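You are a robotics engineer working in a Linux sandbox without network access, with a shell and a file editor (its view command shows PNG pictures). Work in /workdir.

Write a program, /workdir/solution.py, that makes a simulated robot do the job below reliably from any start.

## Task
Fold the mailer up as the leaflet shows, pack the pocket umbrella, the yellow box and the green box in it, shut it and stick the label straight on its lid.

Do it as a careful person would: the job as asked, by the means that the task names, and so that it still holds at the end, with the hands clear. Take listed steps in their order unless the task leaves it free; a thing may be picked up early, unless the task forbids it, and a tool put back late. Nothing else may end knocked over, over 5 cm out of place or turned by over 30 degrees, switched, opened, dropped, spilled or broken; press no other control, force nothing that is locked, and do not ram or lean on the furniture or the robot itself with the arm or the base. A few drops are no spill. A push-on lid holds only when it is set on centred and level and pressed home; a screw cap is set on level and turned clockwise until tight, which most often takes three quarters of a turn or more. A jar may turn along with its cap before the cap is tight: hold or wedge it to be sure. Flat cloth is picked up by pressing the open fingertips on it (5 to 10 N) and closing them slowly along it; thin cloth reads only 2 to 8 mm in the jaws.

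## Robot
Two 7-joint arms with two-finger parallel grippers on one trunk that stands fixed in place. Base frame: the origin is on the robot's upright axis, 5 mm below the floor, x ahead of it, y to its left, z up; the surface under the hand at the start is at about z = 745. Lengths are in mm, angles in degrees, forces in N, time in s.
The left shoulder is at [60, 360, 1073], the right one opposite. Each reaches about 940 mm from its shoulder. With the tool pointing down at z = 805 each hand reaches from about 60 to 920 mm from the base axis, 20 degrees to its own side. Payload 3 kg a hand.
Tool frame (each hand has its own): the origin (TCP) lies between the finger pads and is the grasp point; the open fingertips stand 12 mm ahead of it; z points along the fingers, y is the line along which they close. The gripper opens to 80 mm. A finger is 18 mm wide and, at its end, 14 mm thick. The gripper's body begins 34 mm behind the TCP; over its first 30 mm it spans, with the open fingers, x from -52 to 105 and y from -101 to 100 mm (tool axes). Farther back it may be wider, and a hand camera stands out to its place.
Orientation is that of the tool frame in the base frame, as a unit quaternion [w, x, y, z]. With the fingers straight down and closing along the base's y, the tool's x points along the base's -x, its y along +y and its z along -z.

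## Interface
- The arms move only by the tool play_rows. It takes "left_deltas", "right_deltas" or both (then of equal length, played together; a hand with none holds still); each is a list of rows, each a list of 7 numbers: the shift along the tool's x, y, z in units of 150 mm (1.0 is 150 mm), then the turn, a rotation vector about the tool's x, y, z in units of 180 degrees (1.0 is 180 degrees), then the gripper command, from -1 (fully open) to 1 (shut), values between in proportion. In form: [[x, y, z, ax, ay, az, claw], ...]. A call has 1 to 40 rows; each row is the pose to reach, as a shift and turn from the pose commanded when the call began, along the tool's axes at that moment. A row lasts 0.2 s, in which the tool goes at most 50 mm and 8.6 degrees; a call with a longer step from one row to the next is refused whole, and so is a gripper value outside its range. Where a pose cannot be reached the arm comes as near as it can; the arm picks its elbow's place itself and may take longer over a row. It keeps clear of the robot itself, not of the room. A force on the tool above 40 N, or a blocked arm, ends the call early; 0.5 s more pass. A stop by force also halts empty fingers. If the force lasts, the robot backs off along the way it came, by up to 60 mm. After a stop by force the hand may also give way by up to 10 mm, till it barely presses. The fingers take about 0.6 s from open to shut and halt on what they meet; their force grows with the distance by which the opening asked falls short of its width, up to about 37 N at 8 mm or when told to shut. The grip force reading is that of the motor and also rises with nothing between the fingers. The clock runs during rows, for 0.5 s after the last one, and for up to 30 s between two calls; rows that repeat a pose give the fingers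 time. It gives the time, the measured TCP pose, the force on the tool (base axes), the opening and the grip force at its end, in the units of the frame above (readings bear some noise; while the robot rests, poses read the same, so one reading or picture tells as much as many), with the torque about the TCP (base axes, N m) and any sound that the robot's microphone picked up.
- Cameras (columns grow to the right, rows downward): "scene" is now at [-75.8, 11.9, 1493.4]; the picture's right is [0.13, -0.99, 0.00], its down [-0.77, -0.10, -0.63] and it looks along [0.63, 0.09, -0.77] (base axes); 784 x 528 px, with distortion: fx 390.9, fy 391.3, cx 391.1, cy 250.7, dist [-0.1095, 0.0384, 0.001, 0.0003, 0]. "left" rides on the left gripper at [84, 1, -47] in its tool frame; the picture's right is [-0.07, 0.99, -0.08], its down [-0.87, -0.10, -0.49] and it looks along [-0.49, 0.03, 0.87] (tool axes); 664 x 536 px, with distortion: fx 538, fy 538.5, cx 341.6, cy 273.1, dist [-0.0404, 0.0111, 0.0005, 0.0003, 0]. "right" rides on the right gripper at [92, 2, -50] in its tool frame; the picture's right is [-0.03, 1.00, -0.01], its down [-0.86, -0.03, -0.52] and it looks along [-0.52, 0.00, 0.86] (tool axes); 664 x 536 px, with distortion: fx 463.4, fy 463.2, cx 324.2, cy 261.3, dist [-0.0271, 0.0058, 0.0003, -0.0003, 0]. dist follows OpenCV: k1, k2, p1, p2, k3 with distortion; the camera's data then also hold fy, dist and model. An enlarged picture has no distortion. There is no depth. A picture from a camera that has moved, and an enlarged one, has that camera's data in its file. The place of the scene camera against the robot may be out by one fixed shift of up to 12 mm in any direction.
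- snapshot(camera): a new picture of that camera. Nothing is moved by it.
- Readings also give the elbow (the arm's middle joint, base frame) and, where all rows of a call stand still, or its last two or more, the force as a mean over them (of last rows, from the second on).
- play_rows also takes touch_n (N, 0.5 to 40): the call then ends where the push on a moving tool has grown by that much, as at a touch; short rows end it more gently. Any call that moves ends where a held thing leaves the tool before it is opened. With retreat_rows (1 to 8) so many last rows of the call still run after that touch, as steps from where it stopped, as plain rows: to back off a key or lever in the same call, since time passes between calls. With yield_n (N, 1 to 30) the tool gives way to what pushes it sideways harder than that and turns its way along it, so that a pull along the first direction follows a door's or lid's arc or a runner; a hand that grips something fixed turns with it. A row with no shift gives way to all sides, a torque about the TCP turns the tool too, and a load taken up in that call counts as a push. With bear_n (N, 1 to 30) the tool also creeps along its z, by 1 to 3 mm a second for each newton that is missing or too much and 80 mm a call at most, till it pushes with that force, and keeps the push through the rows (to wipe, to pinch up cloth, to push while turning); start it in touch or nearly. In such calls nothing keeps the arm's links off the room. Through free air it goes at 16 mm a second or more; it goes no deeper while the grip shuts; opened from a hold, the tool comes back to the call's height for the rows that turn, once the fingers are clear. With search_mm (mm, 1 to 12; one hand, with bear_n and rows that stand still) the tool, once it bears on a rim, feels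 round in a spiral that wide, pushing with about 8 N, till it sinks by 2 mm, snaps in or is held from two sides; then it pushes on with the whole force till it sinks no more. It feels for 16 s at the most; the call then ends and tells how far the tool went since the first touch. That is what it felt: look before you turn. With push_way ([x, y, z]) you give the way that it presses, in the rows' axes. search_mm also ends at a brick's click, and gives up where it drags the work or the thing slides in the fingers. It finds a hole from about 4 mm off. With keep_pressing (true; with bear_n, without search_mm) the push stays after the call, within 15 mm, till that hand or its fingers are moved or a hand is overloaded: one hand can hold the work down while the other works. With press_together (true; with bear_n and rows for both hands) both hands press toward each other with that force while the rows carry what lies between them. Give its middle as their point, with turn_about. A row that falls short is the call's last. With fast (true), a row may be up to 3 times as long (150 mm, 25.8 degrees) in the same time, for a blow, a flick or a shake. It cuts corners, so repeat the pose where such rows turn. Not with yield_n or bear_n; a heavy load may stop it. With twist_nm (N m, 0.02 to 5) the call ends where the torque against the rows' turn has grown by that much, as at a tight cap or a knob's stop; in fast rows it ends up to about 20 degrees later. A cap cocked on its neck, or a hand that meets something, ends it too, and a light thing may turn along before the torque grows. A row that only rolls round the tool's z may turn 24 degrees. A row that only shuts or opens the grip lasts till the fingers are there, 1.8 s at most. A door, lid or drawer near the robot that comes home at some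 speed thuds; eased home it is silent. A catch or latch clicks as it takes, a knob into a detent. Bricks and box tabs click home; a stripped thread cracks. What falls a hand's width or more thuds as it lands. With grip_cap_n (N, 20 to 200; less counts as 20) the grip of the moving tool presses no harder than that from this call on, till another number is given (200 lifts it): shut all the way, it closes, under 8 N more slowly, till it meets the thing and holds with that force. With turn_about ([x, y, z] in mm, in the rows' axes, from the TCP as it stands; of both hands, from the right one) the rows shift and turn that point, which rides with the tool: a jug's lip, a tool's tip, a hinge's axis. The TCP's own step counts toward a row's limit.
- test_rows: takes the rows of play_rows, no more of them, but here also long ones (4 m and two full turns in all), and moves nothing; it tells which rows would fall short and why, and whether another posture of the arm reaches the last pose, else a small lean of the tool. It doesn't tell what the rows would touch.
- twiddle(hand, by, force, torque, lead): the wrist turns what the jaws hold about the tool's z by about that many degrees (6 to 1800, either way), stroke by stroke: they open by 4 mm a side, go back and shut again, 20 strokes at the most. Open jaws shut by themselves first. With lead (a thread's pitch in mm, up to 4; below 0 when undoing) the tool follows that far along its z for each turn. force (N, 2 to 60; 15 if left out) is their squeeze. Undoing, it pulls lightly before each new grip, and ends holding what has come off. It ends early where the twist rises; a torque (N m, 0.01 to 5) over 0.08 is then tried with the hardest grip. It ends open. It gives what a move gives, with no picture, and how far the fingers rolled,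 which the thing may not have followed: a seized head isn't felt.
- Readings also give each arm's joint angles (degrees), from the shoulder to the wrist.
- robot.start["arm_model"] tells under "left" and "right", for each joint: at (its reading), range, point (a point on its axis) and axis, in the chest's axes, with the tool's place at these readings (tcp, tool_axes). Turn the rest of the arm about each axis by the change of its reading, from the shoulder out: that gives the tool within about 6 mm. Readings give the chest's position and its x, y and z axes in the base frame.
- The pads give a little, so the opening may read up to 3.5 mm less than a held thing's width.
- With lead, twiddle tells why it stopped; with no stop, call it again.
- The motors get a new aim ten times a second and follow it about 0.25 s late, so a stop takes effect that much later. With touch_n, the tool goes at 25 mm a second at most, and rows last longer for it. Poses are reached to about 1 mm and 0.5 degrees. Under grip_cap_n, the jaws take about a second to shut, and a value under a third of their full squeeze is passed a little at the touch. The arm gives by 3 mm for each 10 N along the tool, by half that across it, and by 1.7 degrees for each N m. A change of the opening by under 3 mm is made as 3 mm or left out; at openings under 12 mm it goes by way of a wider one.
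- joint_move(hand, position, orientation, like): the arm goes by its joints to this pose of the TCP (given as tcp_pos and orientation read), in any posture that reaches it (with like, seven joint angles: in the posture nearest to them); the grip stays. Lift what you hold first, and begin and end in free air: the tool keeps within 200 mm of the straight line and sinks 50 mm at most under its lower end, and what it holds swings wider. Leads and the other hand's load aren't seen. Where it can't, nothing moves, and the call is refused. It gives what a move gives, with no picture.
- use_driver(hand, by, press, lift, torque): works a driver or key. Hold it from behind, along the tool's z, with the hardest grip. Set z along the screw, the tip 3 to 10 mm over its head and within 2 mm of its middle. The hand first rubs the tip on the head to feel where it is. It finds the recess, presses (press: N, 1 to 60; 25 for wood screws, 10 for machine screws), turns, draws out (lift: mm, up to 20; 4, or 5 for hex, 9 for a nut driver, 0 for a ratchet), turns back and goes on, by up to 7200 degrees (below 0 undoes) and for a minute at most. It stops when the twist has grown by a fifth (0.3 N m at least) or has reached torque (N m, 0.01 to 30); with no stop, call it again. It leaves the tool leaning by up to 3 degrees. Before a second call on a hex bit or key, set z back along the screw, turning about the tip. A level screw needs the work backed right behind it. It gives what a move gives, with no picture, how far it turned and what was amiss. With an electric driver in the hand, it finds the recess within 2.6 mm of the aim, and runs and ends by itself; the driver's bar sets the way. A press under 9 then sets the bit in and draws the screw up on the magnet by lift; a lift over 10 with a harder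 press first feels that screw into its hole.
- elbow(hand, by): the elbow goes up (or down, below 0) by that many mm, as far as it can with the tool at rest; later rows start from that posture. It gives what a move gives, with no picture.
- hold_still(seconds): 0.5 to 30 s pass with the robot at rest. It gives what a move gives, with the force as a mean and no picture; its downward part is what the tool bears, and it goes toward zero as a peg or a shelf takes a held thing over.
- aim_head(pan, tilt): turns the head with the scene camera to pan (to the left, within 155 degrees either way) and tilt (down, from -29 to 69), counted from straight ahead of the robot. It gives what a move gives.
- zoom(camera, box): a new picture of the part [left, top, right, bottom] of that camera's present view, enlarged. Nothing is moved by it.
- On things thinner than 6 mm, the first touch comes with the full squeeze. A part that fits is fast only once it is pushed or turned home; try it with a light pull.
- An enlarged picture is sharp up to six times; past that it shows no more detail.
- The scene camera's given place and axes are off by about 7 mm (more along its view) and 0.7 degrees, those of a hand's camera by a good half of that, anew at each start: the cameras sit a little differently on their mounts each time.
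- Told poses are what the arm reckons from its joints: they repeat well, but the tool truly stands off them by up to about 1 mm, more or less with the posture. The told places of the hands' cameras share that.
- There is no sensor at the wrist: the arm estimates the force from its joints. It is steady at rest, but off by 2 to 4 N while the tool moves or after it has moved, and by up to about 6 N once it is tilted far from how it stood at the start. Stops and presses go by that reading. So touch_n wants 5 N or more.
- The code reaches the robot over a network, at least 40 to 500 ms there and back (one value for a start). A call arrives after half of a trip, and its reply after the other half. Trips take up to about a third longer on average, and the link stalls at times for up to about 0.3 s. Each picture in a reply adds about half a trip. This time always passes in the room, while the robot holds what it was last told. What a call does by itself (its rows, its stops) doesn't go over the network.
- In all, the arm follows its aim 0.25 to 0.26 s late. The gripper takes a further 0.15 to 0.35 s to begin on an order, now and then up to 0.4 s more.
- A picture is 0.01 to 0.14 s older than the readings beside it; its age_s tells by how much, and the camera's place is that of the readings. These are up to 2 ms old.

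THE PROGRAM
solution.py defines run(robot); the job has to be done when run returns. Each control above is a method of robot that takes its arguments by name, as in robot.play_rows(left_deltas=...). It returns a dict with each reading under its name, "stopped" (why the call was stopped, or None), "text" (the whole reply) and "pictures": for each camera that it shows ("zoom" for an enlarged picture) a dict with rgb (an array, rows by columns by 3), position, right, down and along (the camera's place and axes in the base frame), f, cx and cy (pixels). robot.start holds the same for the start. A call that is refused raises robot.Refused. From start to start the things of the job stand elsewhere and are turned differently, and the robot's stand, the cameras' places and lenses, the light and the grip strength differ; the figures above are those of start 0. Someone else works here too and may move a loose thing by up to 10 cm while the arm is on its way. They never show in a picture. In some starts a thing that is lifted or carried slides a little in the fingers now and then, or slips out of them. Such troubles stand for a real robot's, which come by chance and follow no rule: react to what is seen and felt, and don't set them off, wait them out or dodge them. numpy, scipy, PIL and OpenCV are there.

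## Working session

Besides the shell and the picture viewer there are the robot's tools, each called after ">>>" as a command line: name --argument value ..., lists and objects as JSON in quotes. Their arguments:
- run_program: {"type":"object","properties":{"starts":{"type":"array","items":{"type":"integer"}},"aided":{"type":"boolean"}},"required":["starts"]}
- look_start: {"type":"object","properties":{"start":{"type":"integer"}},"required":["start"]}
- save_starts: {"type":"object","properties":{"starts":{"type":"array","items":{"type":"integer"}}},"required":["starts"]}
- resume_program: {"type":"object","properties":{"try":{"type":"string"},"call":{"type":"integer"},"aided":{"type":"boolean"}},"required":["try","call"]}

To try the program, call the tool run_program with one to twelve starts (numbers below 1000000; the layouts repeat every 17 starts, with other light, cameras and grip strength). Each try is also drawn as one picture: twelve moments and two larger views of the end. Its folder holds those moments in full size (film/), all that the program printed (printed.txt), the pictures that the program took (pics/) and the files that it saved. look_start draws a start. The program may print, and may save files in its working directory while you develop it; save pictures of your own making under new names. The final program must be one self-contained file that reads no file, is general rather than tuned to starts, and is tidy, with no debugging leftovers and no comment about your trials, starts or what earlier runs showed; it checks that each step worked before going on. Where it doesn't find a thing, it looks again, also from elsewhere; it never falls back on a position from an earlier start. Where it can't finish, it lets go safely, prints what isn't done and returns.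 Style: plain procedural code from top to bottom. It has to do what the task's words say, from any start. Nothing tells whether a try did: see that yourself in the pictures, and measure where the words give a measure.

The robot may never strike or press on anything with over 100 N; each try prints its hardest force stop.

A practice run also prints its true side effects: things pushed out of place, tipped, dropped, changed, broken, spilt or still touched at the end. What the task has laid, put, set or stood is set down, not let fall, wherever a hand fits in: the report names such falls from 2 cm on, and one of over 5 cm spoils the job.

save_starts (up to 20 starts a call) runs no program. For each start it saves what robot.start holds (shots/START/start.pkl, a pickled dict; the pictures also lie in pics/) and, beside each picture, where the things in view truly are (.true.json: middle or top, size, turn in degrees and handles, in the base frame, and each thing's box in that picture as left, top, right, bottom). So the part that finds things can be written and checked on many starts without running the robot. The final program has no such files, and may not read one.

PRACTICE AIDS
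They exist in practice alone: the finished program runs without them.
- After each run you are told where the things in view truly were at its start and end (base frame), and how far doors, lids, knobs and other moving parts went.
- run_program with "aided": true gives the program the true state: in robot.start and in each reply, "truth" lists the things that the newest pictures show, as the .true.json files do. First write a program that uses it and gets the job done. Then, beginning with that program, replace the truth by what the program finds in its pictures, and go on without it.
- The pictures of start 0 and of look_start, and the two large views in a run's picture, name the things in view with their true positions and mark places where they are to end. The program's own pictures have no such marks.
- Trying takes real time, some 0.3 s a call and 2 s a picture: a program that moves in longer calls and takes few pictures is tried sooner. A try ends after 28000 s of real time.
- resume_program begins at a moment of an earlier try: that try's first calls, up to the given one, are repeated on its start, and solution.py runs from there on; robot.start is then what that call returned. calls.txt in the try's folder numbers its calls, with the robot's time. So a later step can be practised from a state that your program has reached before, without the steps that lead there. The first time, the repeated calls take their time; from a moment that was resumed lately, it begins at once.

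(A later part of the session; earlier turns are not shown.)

```bash
cd /workdir && wc -l src/*.py && cat src/10_core.py
```

```text
  247 src/10_core.py
  118 src/20_camera.py
  142 src/22_mailer.py
  158 src/24_things.py
  114 src/30_survey.py
  115 src/35_room.py
  185 src/40_start.py
  255 src/50_fold.py
   79 src/60_pack.py
  137 src/70_shut.py
   98 src/80_label.py
   30 src/90_job.py
 1678 total
import re
from itertools import product

import cv2
import numpy as np
from numpy.linalg import inv, norm
from scipy.ndimage import gaussian_filter1d
from scipy.optimize import least_squares
from scipy.spatial.transform import Rotation

X, Y, Z = np.eye(3)
HANDS = ("left", "right")
SIDE = {"left": -1, "right": 1}
OTHER = {"left": "right", "right": "left"}
SHOULDER = {"left": np.array([60, 360, 1073]), "right": np.array([60, -360, 1073])}

state = {}


class Trouble(Exception):
    """A step did not work."""


# ---------------------------------------------------------------- poses

def sin(degrees):
    return np.sin(np.radians(degrees))


def cos(degrees):
    return np.cos(np.radians(degrees))


def wrap(degrees, period=360):
    return (degrees + period / 2) % period - period / 2


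def unit(vector):
    return np.asarray(vector, float) / norm(vector)


def heading(vector):
    return np.degrees(np.arctan2(vector[1], vector[0]))


def rot(axis, degrees):
    return Rotation.from_rotvec(unit(axis) * np.radians(degrees)).as_matrix()


def axes(z, x):
    """The rotation with this z axis and the x axis nearest to x."""
    z = unit(z)
    x = unit(x - z * np.dot(x, z))
    return np.column_stack([x, np.cross(z, x), z])


def pose(position, rotation=np.eye(3)):
    result = np.eye(4)
    result[:3, :3], result[:3, 3] = rotation, position
    return result


def about(point, axis, degrees):
    """The motion that turns about a line."""
    turn = rot(axis, degrees)
    return pose(point - turn @ point, turn)


def carry(frame, points):
    return np.asarray(points, float) @ frame[:3, :3].T + frame[:3, 3]


def up(frame, height):
    return pose([0, 0, height]) @ frame


def back(frame, distance):
    """A tool pose drawn back along its fingers."""
    return frame @ pose([0, 0, -distance])


def tip(rotation, place, y=0, x=0, z=12):
    """The tool pose that puts the tool's point (x, y, z) at a place."""
    return pose(place - rotation @ [x, y, z], rotation)


def between(first, second, part):
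    turn = Rotation.from_matrix(first[:3, :3].T @ second[:3, :3]).as_rotvec()
    return pose(first[:3, 3] * (1 - part) + second[:3, 3] * part,
                first[:3, :3] @ Rotation.from_rotvec(turn * part).as_matrix())


def gap(first, second):
    """Distance and angle between two poses."""
    turn = Rotation.from_matrix(first[:3, :3].T @ second[:3, :3])
    return np.array([norm(first[:3, 3] - second[:3, 3]), np.degrees(turn.magnitude())])


# ---------------------------------------------------------------- moving the arms

def reading(hand, name):
    return np.array(state["readings"][f"{hand}_{name}"], float)


def measured(hand):
    w, x, y, z = reading(hand, "orientation")
    return pose(reading(hand, "tcp_pos"), Rotation.from_quat([x, y, z, w]).as_matrix())


def aim(hand):
    """The pose that the hand was last told."""
    return state["aim"][hand]


def begin(robot):
    state.update(robot=robot, clicks=0, readings=robot.hold_still(seconds=0.5), table=pose(745 * Z), things={},
                 folded=False, mount={camera: np.eye(4) for camera in ("scene", *HANDS)})
    state["aim"] = {hand: measured(hand) for hand in HANDS}
    state["opening"] = {hand: float(reading(hand, "grip_width")) for hand in HANDS}


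def spread_rows(paths, step, turn):
    """Cuts the hands' waypoints into rows of (pose, opening) that keep in step."""
    rows = {hand: [(aim(hand), state["opening"][hand])] for hand in paths}
    for index in range(max(map(len, paths.values()))):
        legs = {}
        for hand, path in paths.items():
            goal = path[min(index, len(path) - 1)]
            legs[hand] = rows[hand][-1] + (goal if isinstance(goal, tuple) else (goal, rows[hand][-1][1]))
        count = int(max(max(gap(leg[0], leg[2]) / [step, turn]) for leg in legs.values()) * 0.999) + 1
        for hand, (start, was, goal, opening) in legs.items():
            rows[hand] += [(between(start, goal, part), was + (opening - was) * part)
                           for part in np.arange(1, count + 1) / count]
    return {hand: found[1:] + found[-1:] for hand, found in rows.items()}


def go(paths, step=30, turn=6, **options):
    """Moves hands through waypoints: poses or (pose, opening). Returns why it stopped, or None."""
    rows = spread_rows({hand: path if isinstance(path, list) else [path] for hand, path in paths.items()}, step, turn)
    while any(rows.values()):
        deltas = {}
        for hand in rows:
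            moves = [(inv(aim(hand)) @ goal, opening) for goal, opening in rows[hand][:40]]
            deltas[hand + "_deltas"] = [
                np.r_[move[:3, 3] / 150, Rotation.from_matrix(move[:3, :3]).as_rotvec() / np.pi,
                      np.clip(1 - opening / 40, -1, 1)].tolist() for move, opening in moves]
        reply = state["readings"] = state["robot"].play_rows(**deltas, **options)
        state["clicks"] += reply["text"].count("click")
        stop_row = re.search(r"row (\d+)", reply["stopped"] or "")
        played = int(stop_row[1]) if stop_row else 40
        for hand in rows:
            state["aim"][hand], state["opening"][hand] = rows[hand][:played][-1]
            rows[hand] = rows[hand][played:]
        if reply["stopped"]:
            state["aim"] = {hand: measured(hand) for hand in HANDS}
            # Card that slides out from between open fingers ends a call as well, and does no harm.
            if "held thing left" not in reply["stopped"] or not all(state["opening"][hand] for hand in rows):
                return reply["stopped"]
            rows = spread_rows(rows, step, turn)
        elif "out of reach" in reply["text"]:
            short = [hand for hand in rows if any(gap(aim(hand), measured(hand)) > [6, 4])]
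            state["aim"].update({hand: measured(hand) for hand in short})
            if short:
                return "out of reach"
    return None


def jaws(hand, opening, **options):
    go({hand: (aim(hand), opening)}, **options)
    return float(reading(hand, "grip_width"))


def twist(hand, tool):
    """How far a hand is turned about its fingers from the middle of its range."""
    return wrap(heading(tool[:3, 0]) - heading(tool[:3, 3] - SHOULDER[hand]) - 180 - 45 * SIDE[hand])


def swing(hand, goal, swivel=0):
    """Takes the arm by its joints to a pose, with its elbow up and its forearm turned by about a swivel."""
    like = [SIDE[hand] * heading(goal[:3, 3] - SHOULDER[hand]), 0, 0, 140, swivel, 40, -45 - swivel - SIDE[hand] * twist(hand, goal)]
    x, y, z, w = Rotation.from_matrix(goal[:3, :3]).as_quat().tolist()
    state["readings"] = state["robot"].joint_move(
        hand=hand, position=goal[:3, 3].tolist(), orientation=[w, x, y, z], like=[float(angle) for angle in like])
    state["aim"][hand] = measured(hand)


def raise_elbow(hand):
    state["readings"] = state["robot"].elbow(hand=hand, by=150)


def bear(hand, force):
    """Presses straight down with this force."""
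    for attempt in range(4):
        error = reading(hand, "wrist_force") - [0, 0, force]
        if attempt and max(abs(error)) < 3:
            break
        go({hand: pose(np.clip(error * [0.25, 0.25, 0.3], -6, 6)) @ aim(hand)}, step=2)


def settle(hand):
    """A free hand stands where it was told to."""
    state["aim"][hand] = measured(hand)


def move(hand, path, step=30, turn=6, **options):
    stopped = go({hand: path}, step, turn, **options)
    if stopped:
        raise Trouble(f"the {hand} arm stopped: {stopped}")


def both(paths, step=20, turn=6):
    stopped = go(paths, step, turn)
    if stopped:
        raise Trouble(f"the arms stopped: {stopped}")


def glide(hand, path, step=40):
    """Moves through free air."""
    move(hand, path, step, 8)
    goal = aim(hand)
    if any(gap(goal, measured(hand)) > [2, 1]):
        state["readings"] = state["robot"].hold_still(seconds=0.5)
        settle(hand)
        move(hand, goal)


def leaning(camera, along_x=0, along_y=0):
    """Fingers down, the hand camera toward a heading, the wrist leant toward x and y."""
    lean = np.hypot(along_x, along_y)
    upright = axes(-Z, [cos(camera), sin(camera), 0])
    return rot([-along_y, along_x, 0], lean) @ upright if lean else upright


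def wrist(tool):
    return back(tool, 207)[:3, 3]


def crowding(hand, tool):
    """The level direction from the shoulder to the wrist, and by how much the wrist is too near to rise straight up."""
    outward = (wrist(tool) - SHOULDER[hand]) * [1, 1, 0]
    return unit(outward), max(380 - norm(outward), 0)


def above(hand, tool, height):
    """A pose higher up; close to the shoulder it leans outward, to stay in reach."""
    outward, lack = crowding(hand, tool)
    return pose(tool[:3, 3] + height * Z, rot(np.cross(Z, outward), min(lack / 3.5, height / 3, 30)) @ tool[:3, :3])
```

```bash
cd /workdir && cat src/50_fold.py
```

```text
# ---------------------------------------------------------------- folding the tray

def at(hand, u, v, w, camera=270, out=0, rear=0):
    """A tool pose on the hand's own side of the mailer, given as for the right side."""
    side = SIDE[hand]
    return state["box"] @ pose([side * u, v, w], leaning(270 + side * (camera - 270), side * out, rear))


def ready(hand, camera):
    """Brings a hand beside the mailer, its arm in a known posture."""
    swing(hand, at(hand, 250, -30, 160, camera))


def stroke(hand, keys):
    """Waypoints from rows of u, v, w, camera, out, rear, opening."""
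    return [(at(hand, *key[:6]), key[6]) for key in keys]


def rolled(angle):
    """The bottom panel turned up about the back crease."""
    return about([0, HALF_DEPTH, 1.5], -X, angle)


def on_front_wall(front, roll=0):
    """The right hand's first pinch on the front wall, in the mailer's frame."""
    return rolled(roll) @ about([0, -HALF_DEPTH, 1.5], -X, front) @ pose([75, -HALF_DEPTH - 44, 1.5], axes(Y, X))


def under_edge(roll, steep, depth, opening):
    """The right hand's lower finger as a ramp, reaching by a depth under the blank's front edge."""
    edge = carry(rolled(roll), [75, -119, 0])
    return state["box"] @ tip(rot(-X, steep) @ axes(Y, X), edge, opening / 2, 0, 12 - depth), opening


def raise_walls():
    """Lifts the blank by its front edge and rolls it over the back crease, then turns the front wall up."""
    box = state["box"]
    under = [under_edge(*key) for key in [(0, 74, 14, 80), (2, 70, 15, 80), (5, 62, 16, 80), (10, 53, 18, 80), (15, 53, 18, 60)]
             + [(roll, min(36 + roll, 60), 18, 40) for roll in range(20, 56, 5)]]
    before = pose(-11 * box[:3, 1]) @ under[0][0]
    holding = [box @ tip(leaning(270, 0, 22), [-45, 102, w], 0, -8) for w in (120, 20, -2)]
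    swing("right", up(before, 90), -90)
    glide("left", [(holding[0], 80), holding[1]])
    move("left", holding[2], 4)
    bear("left", 14)
    glide("right", (up(before, 25), 80))
    move("right", [before] + under[:4], 5, 3)
    see('ramp', box)
    move("right", under[4:], 10)
    move("right", (box @ on_front_wall(0, 60), 10), 6)
    pinch("right", "front wall")
    move("right", [box @ on_front_wall(0, angle) for angle in (65, 70, 75)], 15)
    glide("left", [back(aim("left"), 50), at("left", 230, 120, 130, 270, 15, 20), at("left", 300, 60, 150, 240, 25)])
    near, far = np.clip(430 - box[0, 3], [-130, 0], [0, 90])
    move("right", [box @ pose([0, near + (roll - 125) / 5, 3]) @ on_front_wall(0, roll) for roll in range(80, 126, 5)], 15)
    move("right", [box @ pose([0, np.interp(roll, [-35, 40, 55, 125], [far, 0, 0, near]), 3 * (roll > 40)])
                   @ on_front_wall(max(55 - roll, 0), max(roll, 0))
                   for roll in (*range(120, 0, -5), 2, 1, 0.5, 0, *range(0, -36, -5))], 20)
    state["box"] = box @ pose(far * Y)


def pinch(hand, panel):
    if not 1 < jaws(hand, 0, grip_cap_n=200) < 6:
        raise Trouble(f"the {panel} is not in the {hand} hand")


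def slide_to(hand, place):
    """Draws the mailer over the table by the wall that the hand holds."""
    grasp = inv(state["box"]) @ aim(hand)
    move(hand, [between(state["box"], place, part) @ grasp for part in (0.25, 0.5, 0.75, 1)], 15, 3)
    state["box"] = place
    raise_elbow(hand)


BACK_EAR = [(150, 66, 26, 180, 42, 5, 80), (153, 56, 28, 180, 42, 5, 64), (154, 30, 41, 183, 39, 1, 59),
            (141, 14, 48, 187, 37, -4, 55), (119, 9, 52, 190, 34, -8, 50), (108, 23, 52, 218, 30, -7, 36),
            (91, 44, 48, 245, 25, -6, 22), (77, 58, 42, 265, 22, -5, 14)]
FRONT_EAR = [(140, -128, 0), (146, -94, 0), (137, -71, 0), (113, -57, 5), (91, -57, 12), (77, -64, 16), (67, -75, 18)]


def fold_ears(hand):
    sweep = stroke(hand, BACK_EAR)
    ready(hand, 220)
    glide(hand, [(at(hand, 215, 66, 110, 180, 42, 5), 80), at(hand, 180, 66, 50, 180, 42, 5)])
    move(hand, sweep[:1], 12)
    move(hand, sweep[1:5], 10)
    move(hand, sweep[5:], 10)
    glide(hand, stroke(hand, [(88, 30, 75, 265, 24, -5, 14), (120, 0, 115, 280, 22, 0, 14), (140, -128, 100, 350, 5, 0, 60)]))
    move(hand, [at(hand, u, v, 44, 350, lean) for u, v, lean in FRONT_EAR], 12)
    glide(hand, [at(hand, 80, -62, 100, 350, 20), at(hand, 150, -62, 130, 330, 8)])


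def tilt_up(holder, edge):
    """The holder's motion that tips the mailer up about the edge on which its own side rests."""
    side = SIDE[holder]
    return state["box"] @ about([side * edge, 0, 0], side * Y, np.degrees(48 / (edge + 225))) @ inv(state["box"])


def outer_finger(hand, u, w, lean, opening):
    """The waypoint that puts the front edge of the outer finger's pad at (u, w)."""
    half = opening / 2
    return at(hand, u - half * cos(lean) + 12 * sin(lean), -15, w + half * sin(lean) + 12 * cos(lean), 270, lean), opening


def inner_finger(hand, u, w, lean, opening, thickness=0):
    """The waypoint that puts a front edge of the inner finger at (u, w)."""
    span = opening + thickness
    return outer_finger(hand, u + span * cos(lean), w - span * sin(lean), lean, opening)


def on_door(angle, radius):
    return HALF_WIDTH + radius * cos(angle) + 1.5 * sin(angle), 1.5 + radius * sin(angle) - 1.5 * cos(angle)


def lift_door(hand, edge):
    holder = OTHER[hand]
    level = aim(holder)
    ready(hand, 270)
    glide(hand, [outer_finger(hand, 255, 90, 45, 80), outer_finger(hand, 250, 60, 45, 80)])
    move(hand, outer_finger(hand, 250, 20, 45, 80), 10)
    move(holder, tilt_up(holder, edge) @ level, 10, 2)
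    move(hand, outer_finger(hand, 208, 20, 45, 80), 10)
    move(holder, level, 10, 2)
    move(hand, [outer_finger(hand, *on_door(angle, 104), 45, 80) for angle in range(15, 81, 8)], 12)
    glide(hand, [outer_finger(hand, *on_door(angle, radius), 45, 80) for angle, radius in ((60, 104), (40, 104), (15, 150))])


def crease_door(hand, edge, folds):
    """Creases a side's outer wall, so that it stands off the table."""
    door = hand + " outer wall"
    for attempt in range(3):
        lift_door(hand, edge)
        if inspect({**folds, door: 25}, ["back wall", door])[door] > 15:
            return
    raise Trouble(f"the {door} could not be lifted")


def take_front_wall(hand, lean):
    grasp = at(hand, 75, -HALF_DEPTH - 1.5, 45.5 + lean / 6, 360, lean, -2)
    ready(hand, 360)
    glide(hand, [(back(grasp, 80), 24), back(grasp, 40)])
    move(hand, grasp, 12)
    pinch(hand, "front wall")


def leave_front_wall(hand):
    go({hand: measured(hand)})
    jaws(hand, 24)
    glide(hand, [back(aim(hand), 70), at(hand, 230, -50, 140, 330, 20)])


def hold_ears(hand):
    """Drags the back ear forward with the palm till it lies on both ears, which keeps the two walls up."""
    press = [back(at(hand, u, v, w, 375, -0.26 * lean, 0.97 * lean), -34) for u, v, w, lean in
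             ((123, -2, 77, 0), (123, -2, 65, 1.5), (122.5, -19, 61.5, 1.5), (122, -30, 58, 1.5),
              (121, -40, 55, 1.7), (120, -52, 53.5, 1.8), (120, -61, 53.5, 1.8), (119, -61, 49, 2.5))]
    glide(hand, [(up(press[0], 70), 0), press[0]], 15)
    move(hand, press, 4)
    see('straddle', state["box"])


def stand_walls():
    folds = {**EARS_IN, "right outer wall": 25}
    for attempt in range(3):
        ready("left", 360)
        inspect(folds, ["back wall"])
        hold_ears("left")
        if inspect({**folds, "back wall": 85}, ["back wall"], 0)["back wall"] > 85 - 2 * attempt:
            return
        glide("left", up(aim("left"), 90), 15)
    raise Trouble("the back wall does not stay up")


def on_top(angle, radius):
    return HALF_WIDTH - radius * sin(angle) + 1.5 * cos(angle), 1.5 + WALL + radius * cos(angle) + 1.5 * sin(angle)


def roll_side(hand):
    """Raises the outer wall and rolls the inner wall over the ears, between the open fingers."""
    ready(hand, 270)
    glide(hand, [inner_finger(hand, 230, w, 30, 16, 12) for w in (130, 65)])
    move(hand, [inner_finger(hand, 230, 32, 30, 16, 12)]
         + [inner_finger(hand, *on_door(angle, np.interp(angle, [40, 80], [112, 82])), np.clip(angle, 30, 45), min(angle, 46), 12)
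            for angle in (16, *range(30, 91, 10))], 10)
    move(hand, [inner_finger(hand, *on_top(angle, 25), 45, 46, 12) for angle in (15, 30, 45)]
         + [inner_finger(hand, *on_top(angle, 18), 45, 46) for angle in (60, 72)], 4)
    see('roll')
    move(hand, [inner_finger(hand, 71, 68, 40, 46), inner_finger(hand, 60, 52, 25, 52), inner_finger(hand, 60, 34, 10, 48),
                inner_finger(hand, 68, 22, -3, 40)], 5, 3)
    see('roll')
    move(hand, [inner_finger(hand, 80, 23, 1, 27), inner_finger(hand, 85, 23, 2, 27)], 3, 2)
    see('roll')


def lock_side(hand):
    """Squeezes the rolled wall, and presses it down with the palm, till its tabs click."""
    clicks = state["clicks"]
    for attempt in range(2):
        jaws(hand, 0, grip_cap_n=20)
        see('shut', state["box"])
        for lean in (5, -3, 6, -4, 7, -4):
            if reading(hand, "grip_width") < 11:
                break
            go({hand: at(hand, 99.5, -15, 33, 270, lean)}, 2, 2)
            see('rock', state["box"])
        go({hand: [at(hand, 99.5, -15, 30), at(hand, 99.5, -15, 19)]}, 2, 2)
        see('lock', state["box"])
        go({hand: at(hand, 99.5, -15, 28)}, 3)
        jaws(hand, 14)
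        go({hand: at(hand, 99.5, -15, 17)}, 2)
        see('lock', state["box"])
        go({hand: at(hand, 99.5, -15, 30)}, 5)
        if state["clicks"] > clicks:
            break
    else:
        raise Trouble("the tabs did not click")
    jaws(hand, 30)
    glide(hand, [at(hand, 99, -15, 100), at(hand, 200, -30, 150, 290, 20)])


def hand_over(hand, lean):
    take_front_wall(hand, lean)
    leave_front_wall(OTHER[hand])


def fold_all_ears():
    slide_to("right", state["places"]["folding"])
    see('slid', state["box"])
    fold_ears("left")
    hand_over("left", 32)
    fold_ears("right")
    see('ears', state["box"])


def fold_right_side():
    crease_door("right", 225, EARS_IN)
    hand_over("right", 6)
    stand_walls()
    leave_front_wall("right")
    keep('upright', [look_at(carry(state["box"], [0, 30, 80]), 260)])
    roll_side("right")
    lock_side("right")
    glide("left", [up(aim("left"), 70), at("left", 200, -40, 140, 290, 20)])


def fold_left_side():
    take_front_wall("right", 40)
    crease_door("left", HALF_WIDTH, RIGHT_SIDE_UP)
    roll_side("left")
    lock_side("left")
    slide_to("right", state["places"]["packing"])
    leave_front_wall("right")
    state["folded"] = True
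```

```bash
cd /workdir && cat src/30_survey.py src/35_room.py src/40_start.py
```

```text
# ---------------------------------------------------------------- looking round

def withdraw(*hands):
    """Takes hands up and out of the scene camera's view, into an easy posture."""
    for hand in hands:
        rise = state["table"][2, 3] + 200 - aim(hand)[2, 3]
        if rise > 0:
            outward, lack = crowding(hand, aim(hand))
            go({hand: pose(rise * Z + min(lack, rise) * outward) @ aim(hand)}, 40)
    for hand in hands:
        rest = pose([390, -440 * SIDE[hand], 1090], leaning(180 + 90 * SIDE[hand]))
        if any(gap(aim(hand), rest) > 5):
            swing(hand, rest)


def let_go():
    """Sets down what the hands carry, opens them and takes them clear."""
    for hand in HANDS:
        width = reading(hand, "grip_width")
        settle(hand)
        if state["opening"][hand] == 0 and width > 20:
            go({hand: up(aim(hand), state["table"][2, 3] + 16 - aim(hand)[2, 3])}, 4, touch_n=8)
        jaws(hand, min(width + 15, 80))
        go({hand: back(aim(hand), 70)}, 15)
    withdraw(*HANDS)


def feel(hand, goal, force=6):
    """Goes down slowly till the fingers touch, and tells how far above the goal that was."""
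    if not go({hand: up(goal, -25)}, 2, touch_n=force):
        raise Trouble(f"the {hand} hand felt nothing under it")
    return measured(hand)[2, 3] - goal[2, 3]


def find_blank():
    """Finds the flat blank anywhere on the table."""
    state["scene"] = look("scene")
    rough = search_blank(state["scene"], state["table"][2, 3])
    return fit_mailer([look_at(carry(rough, BLANK_MIDDLE), 270)], rough, [20, 20, 0 if "tint" in state else 20, 0, 0, 5])[::2]


def calibrate():
    """Finds the blank and the table, and calibrates the cameras on the blank from several sides."""
    for head in (None, (0, 55), (20, 45), (-20, 45)):
        if head:
            state["robot"].aim_head(pan=head[0], tilt=head[1])
        blank, share = find_blank()
        if share > 0.45:
            break
    else:
        raise Trouble("the flat mailer was not found")
    middle = carry(blank, BLANK_MIDDLE)
    views, heights = [look_at(middle, 270)], []
    for hand, side in SIDE.items():
        for camera in 180 + side * np.array([120, 30, -60]):
            glide(hand, (pose(middle + [100 * cos(camera) - 40, 100 * sin(camera) - 60 * side, 280], leaning(camera)), 80))
            views.append(look(hand))
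        blank = fit_cameras(views, blank, 15)
        spot = tip(leaning(180 + 45 * side), carry(blank, BLANK_MIDDLE) + [40, -40 * side, CARD])
        glide(hand, (up(spot, 28), 0))
        heights.append(blank[2, 3] + feel(hand, spot))
        withdraw(hand)
    blank[2, 3] = np.mean(heights)
    state["box"] = fit_cameras(views, blank, 0)
    views = {camera: look(camera) for camera in state["mount"]}
    state["table"] = find_table(views["scene"], carry(state["box"], BLANK_MIDDLE))
    state["tint"] = {camera: table_tint(view) for camera, view in views.items()}


def nearest_hand(place):
    return "left" if place[1, 3] > state["box"][1, 3] else "right"


def find(name, hands=HANDS):
    """Finds a thing on the table with the scene camera or, failing that, with the hands' cameras."""
    found = fit_thing([look("scene")], name)
    if found:
        found = fit_thing([look_at(found[0][:3, 3] + 15 * Z, 130)], name, found[0][:3, 3])
    for aside in (None, 400, 200):
        for hand in hands:
            if not found:
                withdraw(hand)
                if aside:
                    glide(hand, state["table"] @ pose([300, -aside * SIDE[hand], 340], leaning(0)))
                found = fit_thing([look(hand)], name) or fit_thing([look("scene")], name)
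                withdraw(hand)
    if not found:
        raise Trouble(f"the {name} was not found")
    state["things"][name] = found
    return found


def inspect(folds, loose, slip=10):
    """Measures loose folds while a hand holds the front wall, and how far the mailer has slipped along that wall."""
    view = look_at(carry(state["box"], [0, 30, 80]), 260)
    frame, folds, share = fit_mailer([view], state["box"], np.array([1, 1, 0, 0, 0, 0.3]) * slip, folds, loose)
    keep('inspect', [view]); log('insp', round(share, 2), flat_numbers(inv(state["box"]) @ frame)[[0, 1, 3]], flat_numbers(inv(true_box()) @ frame)[[0, 1, 3]] if TRUTH else '', [round(folds[name]) for name in loose])
    if share > 0.35:
        state["box"] = state["box"] @ pose((inv(state["box"]) @ frame)[0, 3] * X)
    return folds


def locate_mailer(folds, loose=()):
    """Measures where the folded mailer stands. Gives the angles of its folds and the items that show in it."""
    view = look_at(carry(state["box"], [0, 30, 80]), 210)
    frame, folds, share = fit_mailer([view], state["box"], [15, 15, 0, 0, 0, 5], folds, loose, (25, 14, 8, 4, 3))
    keep('locate', [view])
    if share < 0.3:
        raise Trouble("the mailer does not look as it should")
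    state["box"] = frame
    check_box("locate", share, {name: folds[name] for name in loose})
    return folds, contents(view)


# ---------------------------------------------------------------- room to work in
# Zones are rectangles (left, right, near, far) of the mailer's frame that the card or the hands sweep low down.

BLANK_ZONE = [(-229, 229, -62, 62), (-205, 205, -120, 120), (-142, 142, 120, 235), (-89, 89, 235, 292)]
CAGE_ZONE = BLANK_ZONE + [(-275, 275, -92, 92), (-193, 193, -180, 180)]
FOLD_ZONE = [(-274, 274, -180, 170), (-298, 298, -122, 40), (-395, 395, -45, 15)]
LID_ZONE = [(-255, 255, -80, 120), (-170, 170, -165, 240)]
TRAY_ZONE = [(-105, 105, -64, 64), (-142, 142, 55, 100)]
LOW_ZONE = [(-240, 240, -165, 200), (-370, 370, -38, 8)]

HAND_POINTS = np.array([(x, y, z) for x in (-22, 22) for y in range(-101, 102, 20) for z in (-36, -70)]
                       + [(x, y, z) for x, z in ((-52, -42), (-52, -80), (75, -34), (105, -34), (105, -64)) for y in (-20, 20)]
                       + [(x, side * y, z) for x in (-10, 10) for side in (-1, 1) for y, z in ((20, 12), (53, 12), (70, -25))])


def clearance(frames, zone, points):
    """How far the points stay outside a zone, for each of the zone's frames."""
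    frames = np.reshape(frames, (-1, 4, 4))
    local = (points - frames[:, None, :3, 3]) @ frames[:, :3, :3]
    u, v = local[..., :1], local[..., 1:2]
    left, right, near, far = np.transpose(zone)
    return np.max([left - u, u - right, near - v, v - far], 0).min((1, 2))


def footprint(name):
    """A thing's frame and its zone in it."""
    place, size = state["things"][name]
    if name == "label feeder":
        return state["label"], [(-61, 61, -22, 98), (-31, 31, -46, 0)]
    return place, [(-size[0] / 2 - 2, size[0] / 2 + 2, -size[1] / 2 - 3, size[1] / 2 + 3)]


def rim_of(name):
    frame, zone = footprint(name)
    return carry(frame, np.vstack([np.r_[along_outline(rectangle(*part), 15)[0], np.c_[rectangle(*part), np.zeros(4)]]
                                   for part in zone]))


def hand_clearance(poses, names):
    """How far a hand at these poses stays from these things, and from the tray once that is folded."""
    points = np.vstack([carry(tool, HAND_POINTS) for tool in poses])
    obstacles = [(*footprint(name), SIZES[name][2]) for name in names]
    if state["folded"]:
        obstacles.append((state["box"], TRAY_ZONE, WALL + LID))
    gaps = [50]
    for frame, zone, height in obstacles:
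        low = points[points[:, 2] < state["table"][2, 3] + height + 8]
        if len(low):
            gaps.append(clearance(frame, zone, low)[0])
    return min(gaps)


def strain(hand, wrists):
    """How far wrist positions lie outside the range in which the arm works well."""
    distance = norm(wrists - SHOULDER[hand], axis=-1)
    return np.maximum(400 - distance, 0) + 3 * np.maximum(distance - 750, 0)


def work_place(zone, turns, wrists):
    """The mailer's pose that keeps a zone off the feeder and suits both arms best."""
    table = state["table"]
    frames = np.array([flat_pose(*carry(table, [depth, aside, 0]), turn) for depth in range(90, 271, 10)
                       for aside in range(-200, 301, 10) for turn in turns])
    cost = (0.3 * abs(frames[:, 0, 3] - 520) + (frames[:, 1, 3] / 16) ** 2 + 100 * abs(frames[:, 0, 0])
            + 20 * np.maximum(10 - clearance(frames, zone, rim_of("label feeder")), 0))
    for hand in HANDS:
        points = (np.array(wrists) * [SIDE[hand], 1, 1]) @ frames[:, :3, :3].transpose(0, 2, 1) + frames[:, None, :3, 3]
        cost += strain(hand, points).max(1)
    return frames[cost.argmin()]


def blank_route():
    """Poses that turn the blank's lid away from the robot and leave its front edge just over the table's."""
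    table, start = state["table"], inv(state["table"]) @ state["box"]
    corners = np.vstack([panel[3] for panel in PANELS.values()])
    first, turn = heading(start[:3, 0]), wrap(-90 - heading(start[:3, 0]))
    asides = carry(start, BLANK_MIDDLE)[1], carry(inv(table), [table[0, 3] + 100, 70, 0])[1]
    deepest = [(corners @ start[0, :2]).max() + start[0, 3], *[np.clip(745 - table[0, 3], 320, 440)] * 2, 390]
    route = [state["box"]]
    for part in np.linspace(0, 1, int(abs(turn) / 5) + 4):
        turned = rot(Z, first + part * turn)
        depth = np.interp(part, [0, 0.2, 0.8, 1], deepest) if abs(turn) > 40 else np.interp(part, [0, 1], deepest[::3])
        place = [depth - (corners @ turned[0, :2]).max(), np.interp(part, [0, 1], asides) - turned[1] @ BLANK_MIDDLE, 0]
        frames = np.array([table @ pose(place + shift * Y, turned) for shift in range(0, 400, 3)])
        route.append(frames[np.argmax(clearance(frames, CAGE_ZONE, rim_of("label feeder")) > 15)])
    return [between(route[0], route[1], part) for part in (0, 0.25, 0.5, 0.75)] + route[1:]


def plan_work():
    state["route"] = blank_route()
    state["places"] = {"folding": work_place(FOLD_ZONE, (-100, -95, -90, -85), [(75, -62, 250), (390, -15, 200), (140, -100, 250)]),
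                       "packing": work_place(LID_ZONE, (-90, -85), [(250, -50, 270), (300, 150, 230), (270, 210, 180), (0, -100, 270)])}


def room_for(name, place, turning):
    """How clear an item at this place is of the work, and how much room it leaves the hand that takes it."""
    rim = carry(place @ inv(state["things"][name][0]), rim_of(name))
    gaps = [clearance(list(state["places"].values()), LOW_ZONE, rim).min(),
            clearance(*footprint("label feeder"), place[None, :3, 3])[0] - 115]
    if turning:
        gaps.append(clearance(state["route"], BLANK_ZONE, rim).min())
    return min(gaps + [clearance(*footprint(other), rim)[0] - 20 for other in state["things"] if other != name])


def parking_place(hand, name, turning):
    """The nearest place where the item is out of the way, and easy to take later."""
    place, size = state["things"][name]
    border = int(size[0] / 2) + 30
    spots = [carry(state["table"], [depth, side * aside, 0]) for side in (-1, 1) for aside in range(600 - border, 100, -20)
             for depth in range(border, (560 if aside > 330 + border else 440) - border, 20)]
    return min((pose(spot, place[:3, :3]) for spot in spots),
               key=lambda spot: 0.2 * gap(spot, place)[0] + 10 * max(25 - room_for(name, spot, turning), 0)
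               + max(strain(taker, spot[:3, 3] + 230 * Z) for taker in (hand, nearest_hand(spot))))


# ---------------------------------------------------------------- taking things up

def grasps(name, packing):
    """The ways to take an item, as (effort, opening, waypoints): along or across it, upright or leaning."""
    place, size = state["things"][name]
    is_box = name != "pocket umbrella"
    for quarter, lean in product(range(4), [0] if packing else [0, 20, 35, 47, -15]):
        camera = heading(place[:3, 0]) + 90 * quarter
        upright, leant = leaning(camera), leaning(camera) @ rot(Y, lean)
        middle = place[:3, 3] + max(8 * is_box, 4 + 7 * abs(sin(lean))) * Z
        if quarter % 2 and is_box:
            # One finger first slides the box a little, so that the other is sure to pass its far end.
            for finger in (-40, 40):
                tilted, along = rot(upright[:, 0], np.copysign(17, finger)) @ leant, upright[:, 1] * np.sign(finger)
                end = middle + along * size[0] / 2
                yield 30 + abs(lean), 80, [tip(tilted, end + 8 * along, finger), tip(tilted, end - 3 * along, finger),
                                           tip(leant, end - 3 * along, finger), tip(leant, middle - 3 * along)]
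        elif quarter % 2 == 0 and not (is_box and packing):
            for shift, turn in [(10, 0)] if packing else product((0, -15, 15), (0, -20, 20)):
                yield (abs(lean) + abs(shift) + 2 * abs(turn), min(size[1] + 34 + abs(turn), 80),
                       [tip(rot(Z, turn) @ leant, middle + shift * upright[:, 0])])


def grasp_room(name, way):
    return hand_clearance(way, [other for other in state["things"] if other != name])


def best_grasp(hand, name, packing):
    def cost(effort, way):
        turned, strained = abs(twist(hand, way[0])), strain(hand, wrist(way[0]))
        return (effort + 0.1 * turned + 10 * max(turned - 130, 0) + 0.1 * strained + 2 * max(strained - 70, 0)
                + 25 * max(9 - grasp_room(name, way), 0))

    return min(((cost(effort, way), opening, way) for effort, opening, way in grasps(name, packing)), key=lambda grasp: grasp[0])


def turn_to(hand, goal):
    """Waypoints to a pose that turn the hand the way its wrist allows."""
    start = aim(hand)
    halfway = between(start, goal, 0.5)
    if abs(twist(hand, goal) - twist(hand, start)) > 120:
        halfway = pose(halfway[:3, 3], leaning(0))
        halfway = pose(halfway[:3, 3], leaning((twist(hand, start) + twist(hand, goal)) / 2 - twist(hand, halfway)))
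    return [halfway, goal]


def take(hand, name, packing):
    """Looks at an item from close by, grips it, and tells how wide the grip is."""
    for attempt in range(4):
        expected = state["things"][name][0][:3, 3]
        _, opening, way = best_grasp(hand, name, packing)
        swing(hand, above(hand, pose(expected, leaning(heading(way[-1][:3, 0]))) @ pose(35 * X), 165))
        jaws(hand, 80)
        views = [look(hand), look_at(expected, 130)]
        place, size = state["things"][name] = fit_thing(views, name, expected) or fit_thing(views[:1], name, expected) or find(name, [hand])
        moved = norm(place[:3, 3] - expected)
        if moved > 25:
            continue
        check_item(name, views)
        _, opening, way = best_grasp(hand, name, packing)
        if grasp_room(name, way) < 3:
            raise Trouble(f"the hand has no room at the {name}")
        glide(hand, turn_to(hand, above(hand, way[0], 100)) + [(above(hand, way[0], 55), opening)])
        view = look(hand)
        if lies_there(view, name) or (attempt > 1 and moved < 3):
            if not (go({hand: [up(way[0], 25), way[0]]}, 6, touch_n=12) or go({hand: way}, 6, 3)):
                width = jaws(hand, 0, grip_cap_n=20)
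                if abs(width - size[0 if len(way) > 1 else 1]) < 10:
                    return width
                jaws(hand, opening)
        else:
            keep('moved', [view])
        log('again', name)
        glide(hand, [up(aim(hand), 30), above(hand, way[0], 150)])
    raise Trouble(f"the {name} could not be taken up")


def lift_over(hand, name, goal):
    """Waypoints that carry an item to above a pose, as low as the feeder allows."""
    line = np.linspace(aim(hand)[:3, 3], goal[:3, 3], 20)
    height = 42 if clearance(*footprint("label feeder"), line)[0] > state["things"][name][1][0] / 2 + 30 else 95
    return [above(hand, tool, height) for tool in [aim(hand)] + turn_to(hand, goal)]


def park(name, turning):
    hand = nearest_hand(state["things"][name][0])
    if turning and best_grasp(hand, name, False)[0] > best_grasp(OTHER[hand], name, False)[0] + 45:
        hand = OTHER[hand]
    withdraw(OTHER[hand])
    width = take(hand, name, False)
    place, size = state["things"][name]
    spot = parking_place(hand, name, turning)
    goal = spot @ inv(place) @ aim(hand)
    move(hand, lift_over(hand, name, goal) + [up(goal, 12)], 25)
    go({hand: up(goal, 0.5)}, 4, touch_n=8)
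    jaws(hand, min(width + 20, 80))
    glide(hand, [up(aim(hand), 30), above(hand, aim(hand), 130)])
    state["things"][name] = spot, size


def clear_room():
    for attempt in range(7):
        blocking = [name for name in ITEMS if room_for(name, state["things"][name][0], True) < 5]
        if not blocking:
            return
        try:
            park(blocking[-1], True)
        except Trouble as trouble:
            print(f"Trying again: {trouble}.")
            let_go()
            find(blocking[-1])
    raise Trouble(f"the {blocking[-1]} could not be moved out of the way")


# ---------------------------------------------------------------- turning the blank

def in_corner(corner, quarter, clear=0):
    """The shut fingers standing in the corner between an ear and a side wall, in the mailer's frame."""
    half = np.array([9, 13.8] if quarter % 2 == 0 else [13.8, 9])
    return tip(leaning(90 * quarter), np.r_[corner * ([160.5, 64.5] + half + clear), 1.3])


def best_stand(hand, corner, route):
    """For how many poses of a route the hand can stand in a corner, with what margin, and turned by how many quarters."""
    stands = []
    for quarter in range(4):
        pairs = [[frame @ in_corner(corner, quarter, clear) for clear in (0, 7)] for frame in route]
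        turned, strained, room = np.transpose([(abs(twist(hand, pair[0])), strain(hand, wrist(pair[0])),
                                                hand_clearance(pair, ["label feeder"])) for pair in pairs])
        margins = np.minimum(np.minimum(155 - turned, 30) - strained / 5, room - 5)
        count = np.argmax(np.r_[margins < 0, True])
        stands.append((count, margins[:count].min(initial=30) - turned[:count].max(initial=0) / 20, quarter))
    return max(stands)


def plan_stroke(route):
    """The longest first part of a route that two fingers can follow, and each hand's corner and turn."""
    strokes = []
    for corner in np.array([(1, 1), (1, -1), (-1, 1), (-1, -1)]):
        slants = np.array([abs(wrap(heading(frame[:2, :2] @ (corner * [170, 75])) + 90)) for frame in route])
        for limit, worth in ((72, 1), (95, 0.2)):
            if slants[0] <= limit:
                part = route[:np.argmax(np.r_[slants > limit, True])]
                counts, margins, quarters = zip(*[best_stand(hand, corner * SIDE[hand], part) for hand in HANDS])
                strokes.append((worth * min(counts) + sum(margins) / 100, route[:min(counts)],
                                {hand: (corner * SIDE[hand], quarter) for hand, quarter in zip(HANDS, quarters)}))
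    _, part, stands = max(strokes, key=lambda stroke: stroke[0])
    if not part:
        raise Trouble("the hands have no room at the blank")
    return part, stands


def push_blank(route):
    """Slides the blank between two fingers in opposite corners."""
    def stand(hand, frame, clear=0, height=0):
        return up(frame @ in_corner(*stands[hand], clear), height)

    route, stands = plan_stroke(route)
    for hand in HANDS:
        swing(hand, above(hand, stand(hand, route[0], 7), 130))
    both({hand: (above(hand, stand(hand, route[0], 7), 30), 0) for hand in HANDS})
    if not (go({hand: [stand(hand, route[0], 7, 8), stand(hand, route[0], 6), stand(hand, route[0])] for hand in HANDS}, 4)
            or go({hand: [stand(hand, frame) for frame in route] for hand in HANDS}, 15)):
        go({hand: [stand(hand, route[-1], 2), stand(hand, route[-1], 3, 8)] for hand in HANDS})
    go({hand: above(hand, aim(hand), 20) for hand in HANDS}, 7)


def turn_blank():
    for attempt in range(7):
        withdraw(*HANDS)
        state["box"], share = find_blank()
        check_box("blank", share)
        if share < 0.45:
            raise Trouble("the flat mailer was lost from sight")
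        route = blank_route()
        aside, _, _, turn = flat_numbers(inv(route[-1]) @ state["box"])
        overhang = -carry(inv(state["table"]) @ state["box"], [75, -120, 0])[0]
        if 12 < overhang < 32 and abs(aside) < 25 and abs(turn) < 5:
            return
        slack = np.array([2, 7, 0, 1])
        lag = np.clip(flat_numbers(inv(route[-4]) @ route[-1]), -slack, slack)
        push_blank(route + [route[-1] @ flat_pose(*lag)])
    raise Trouble("the blank could not be turned")
```

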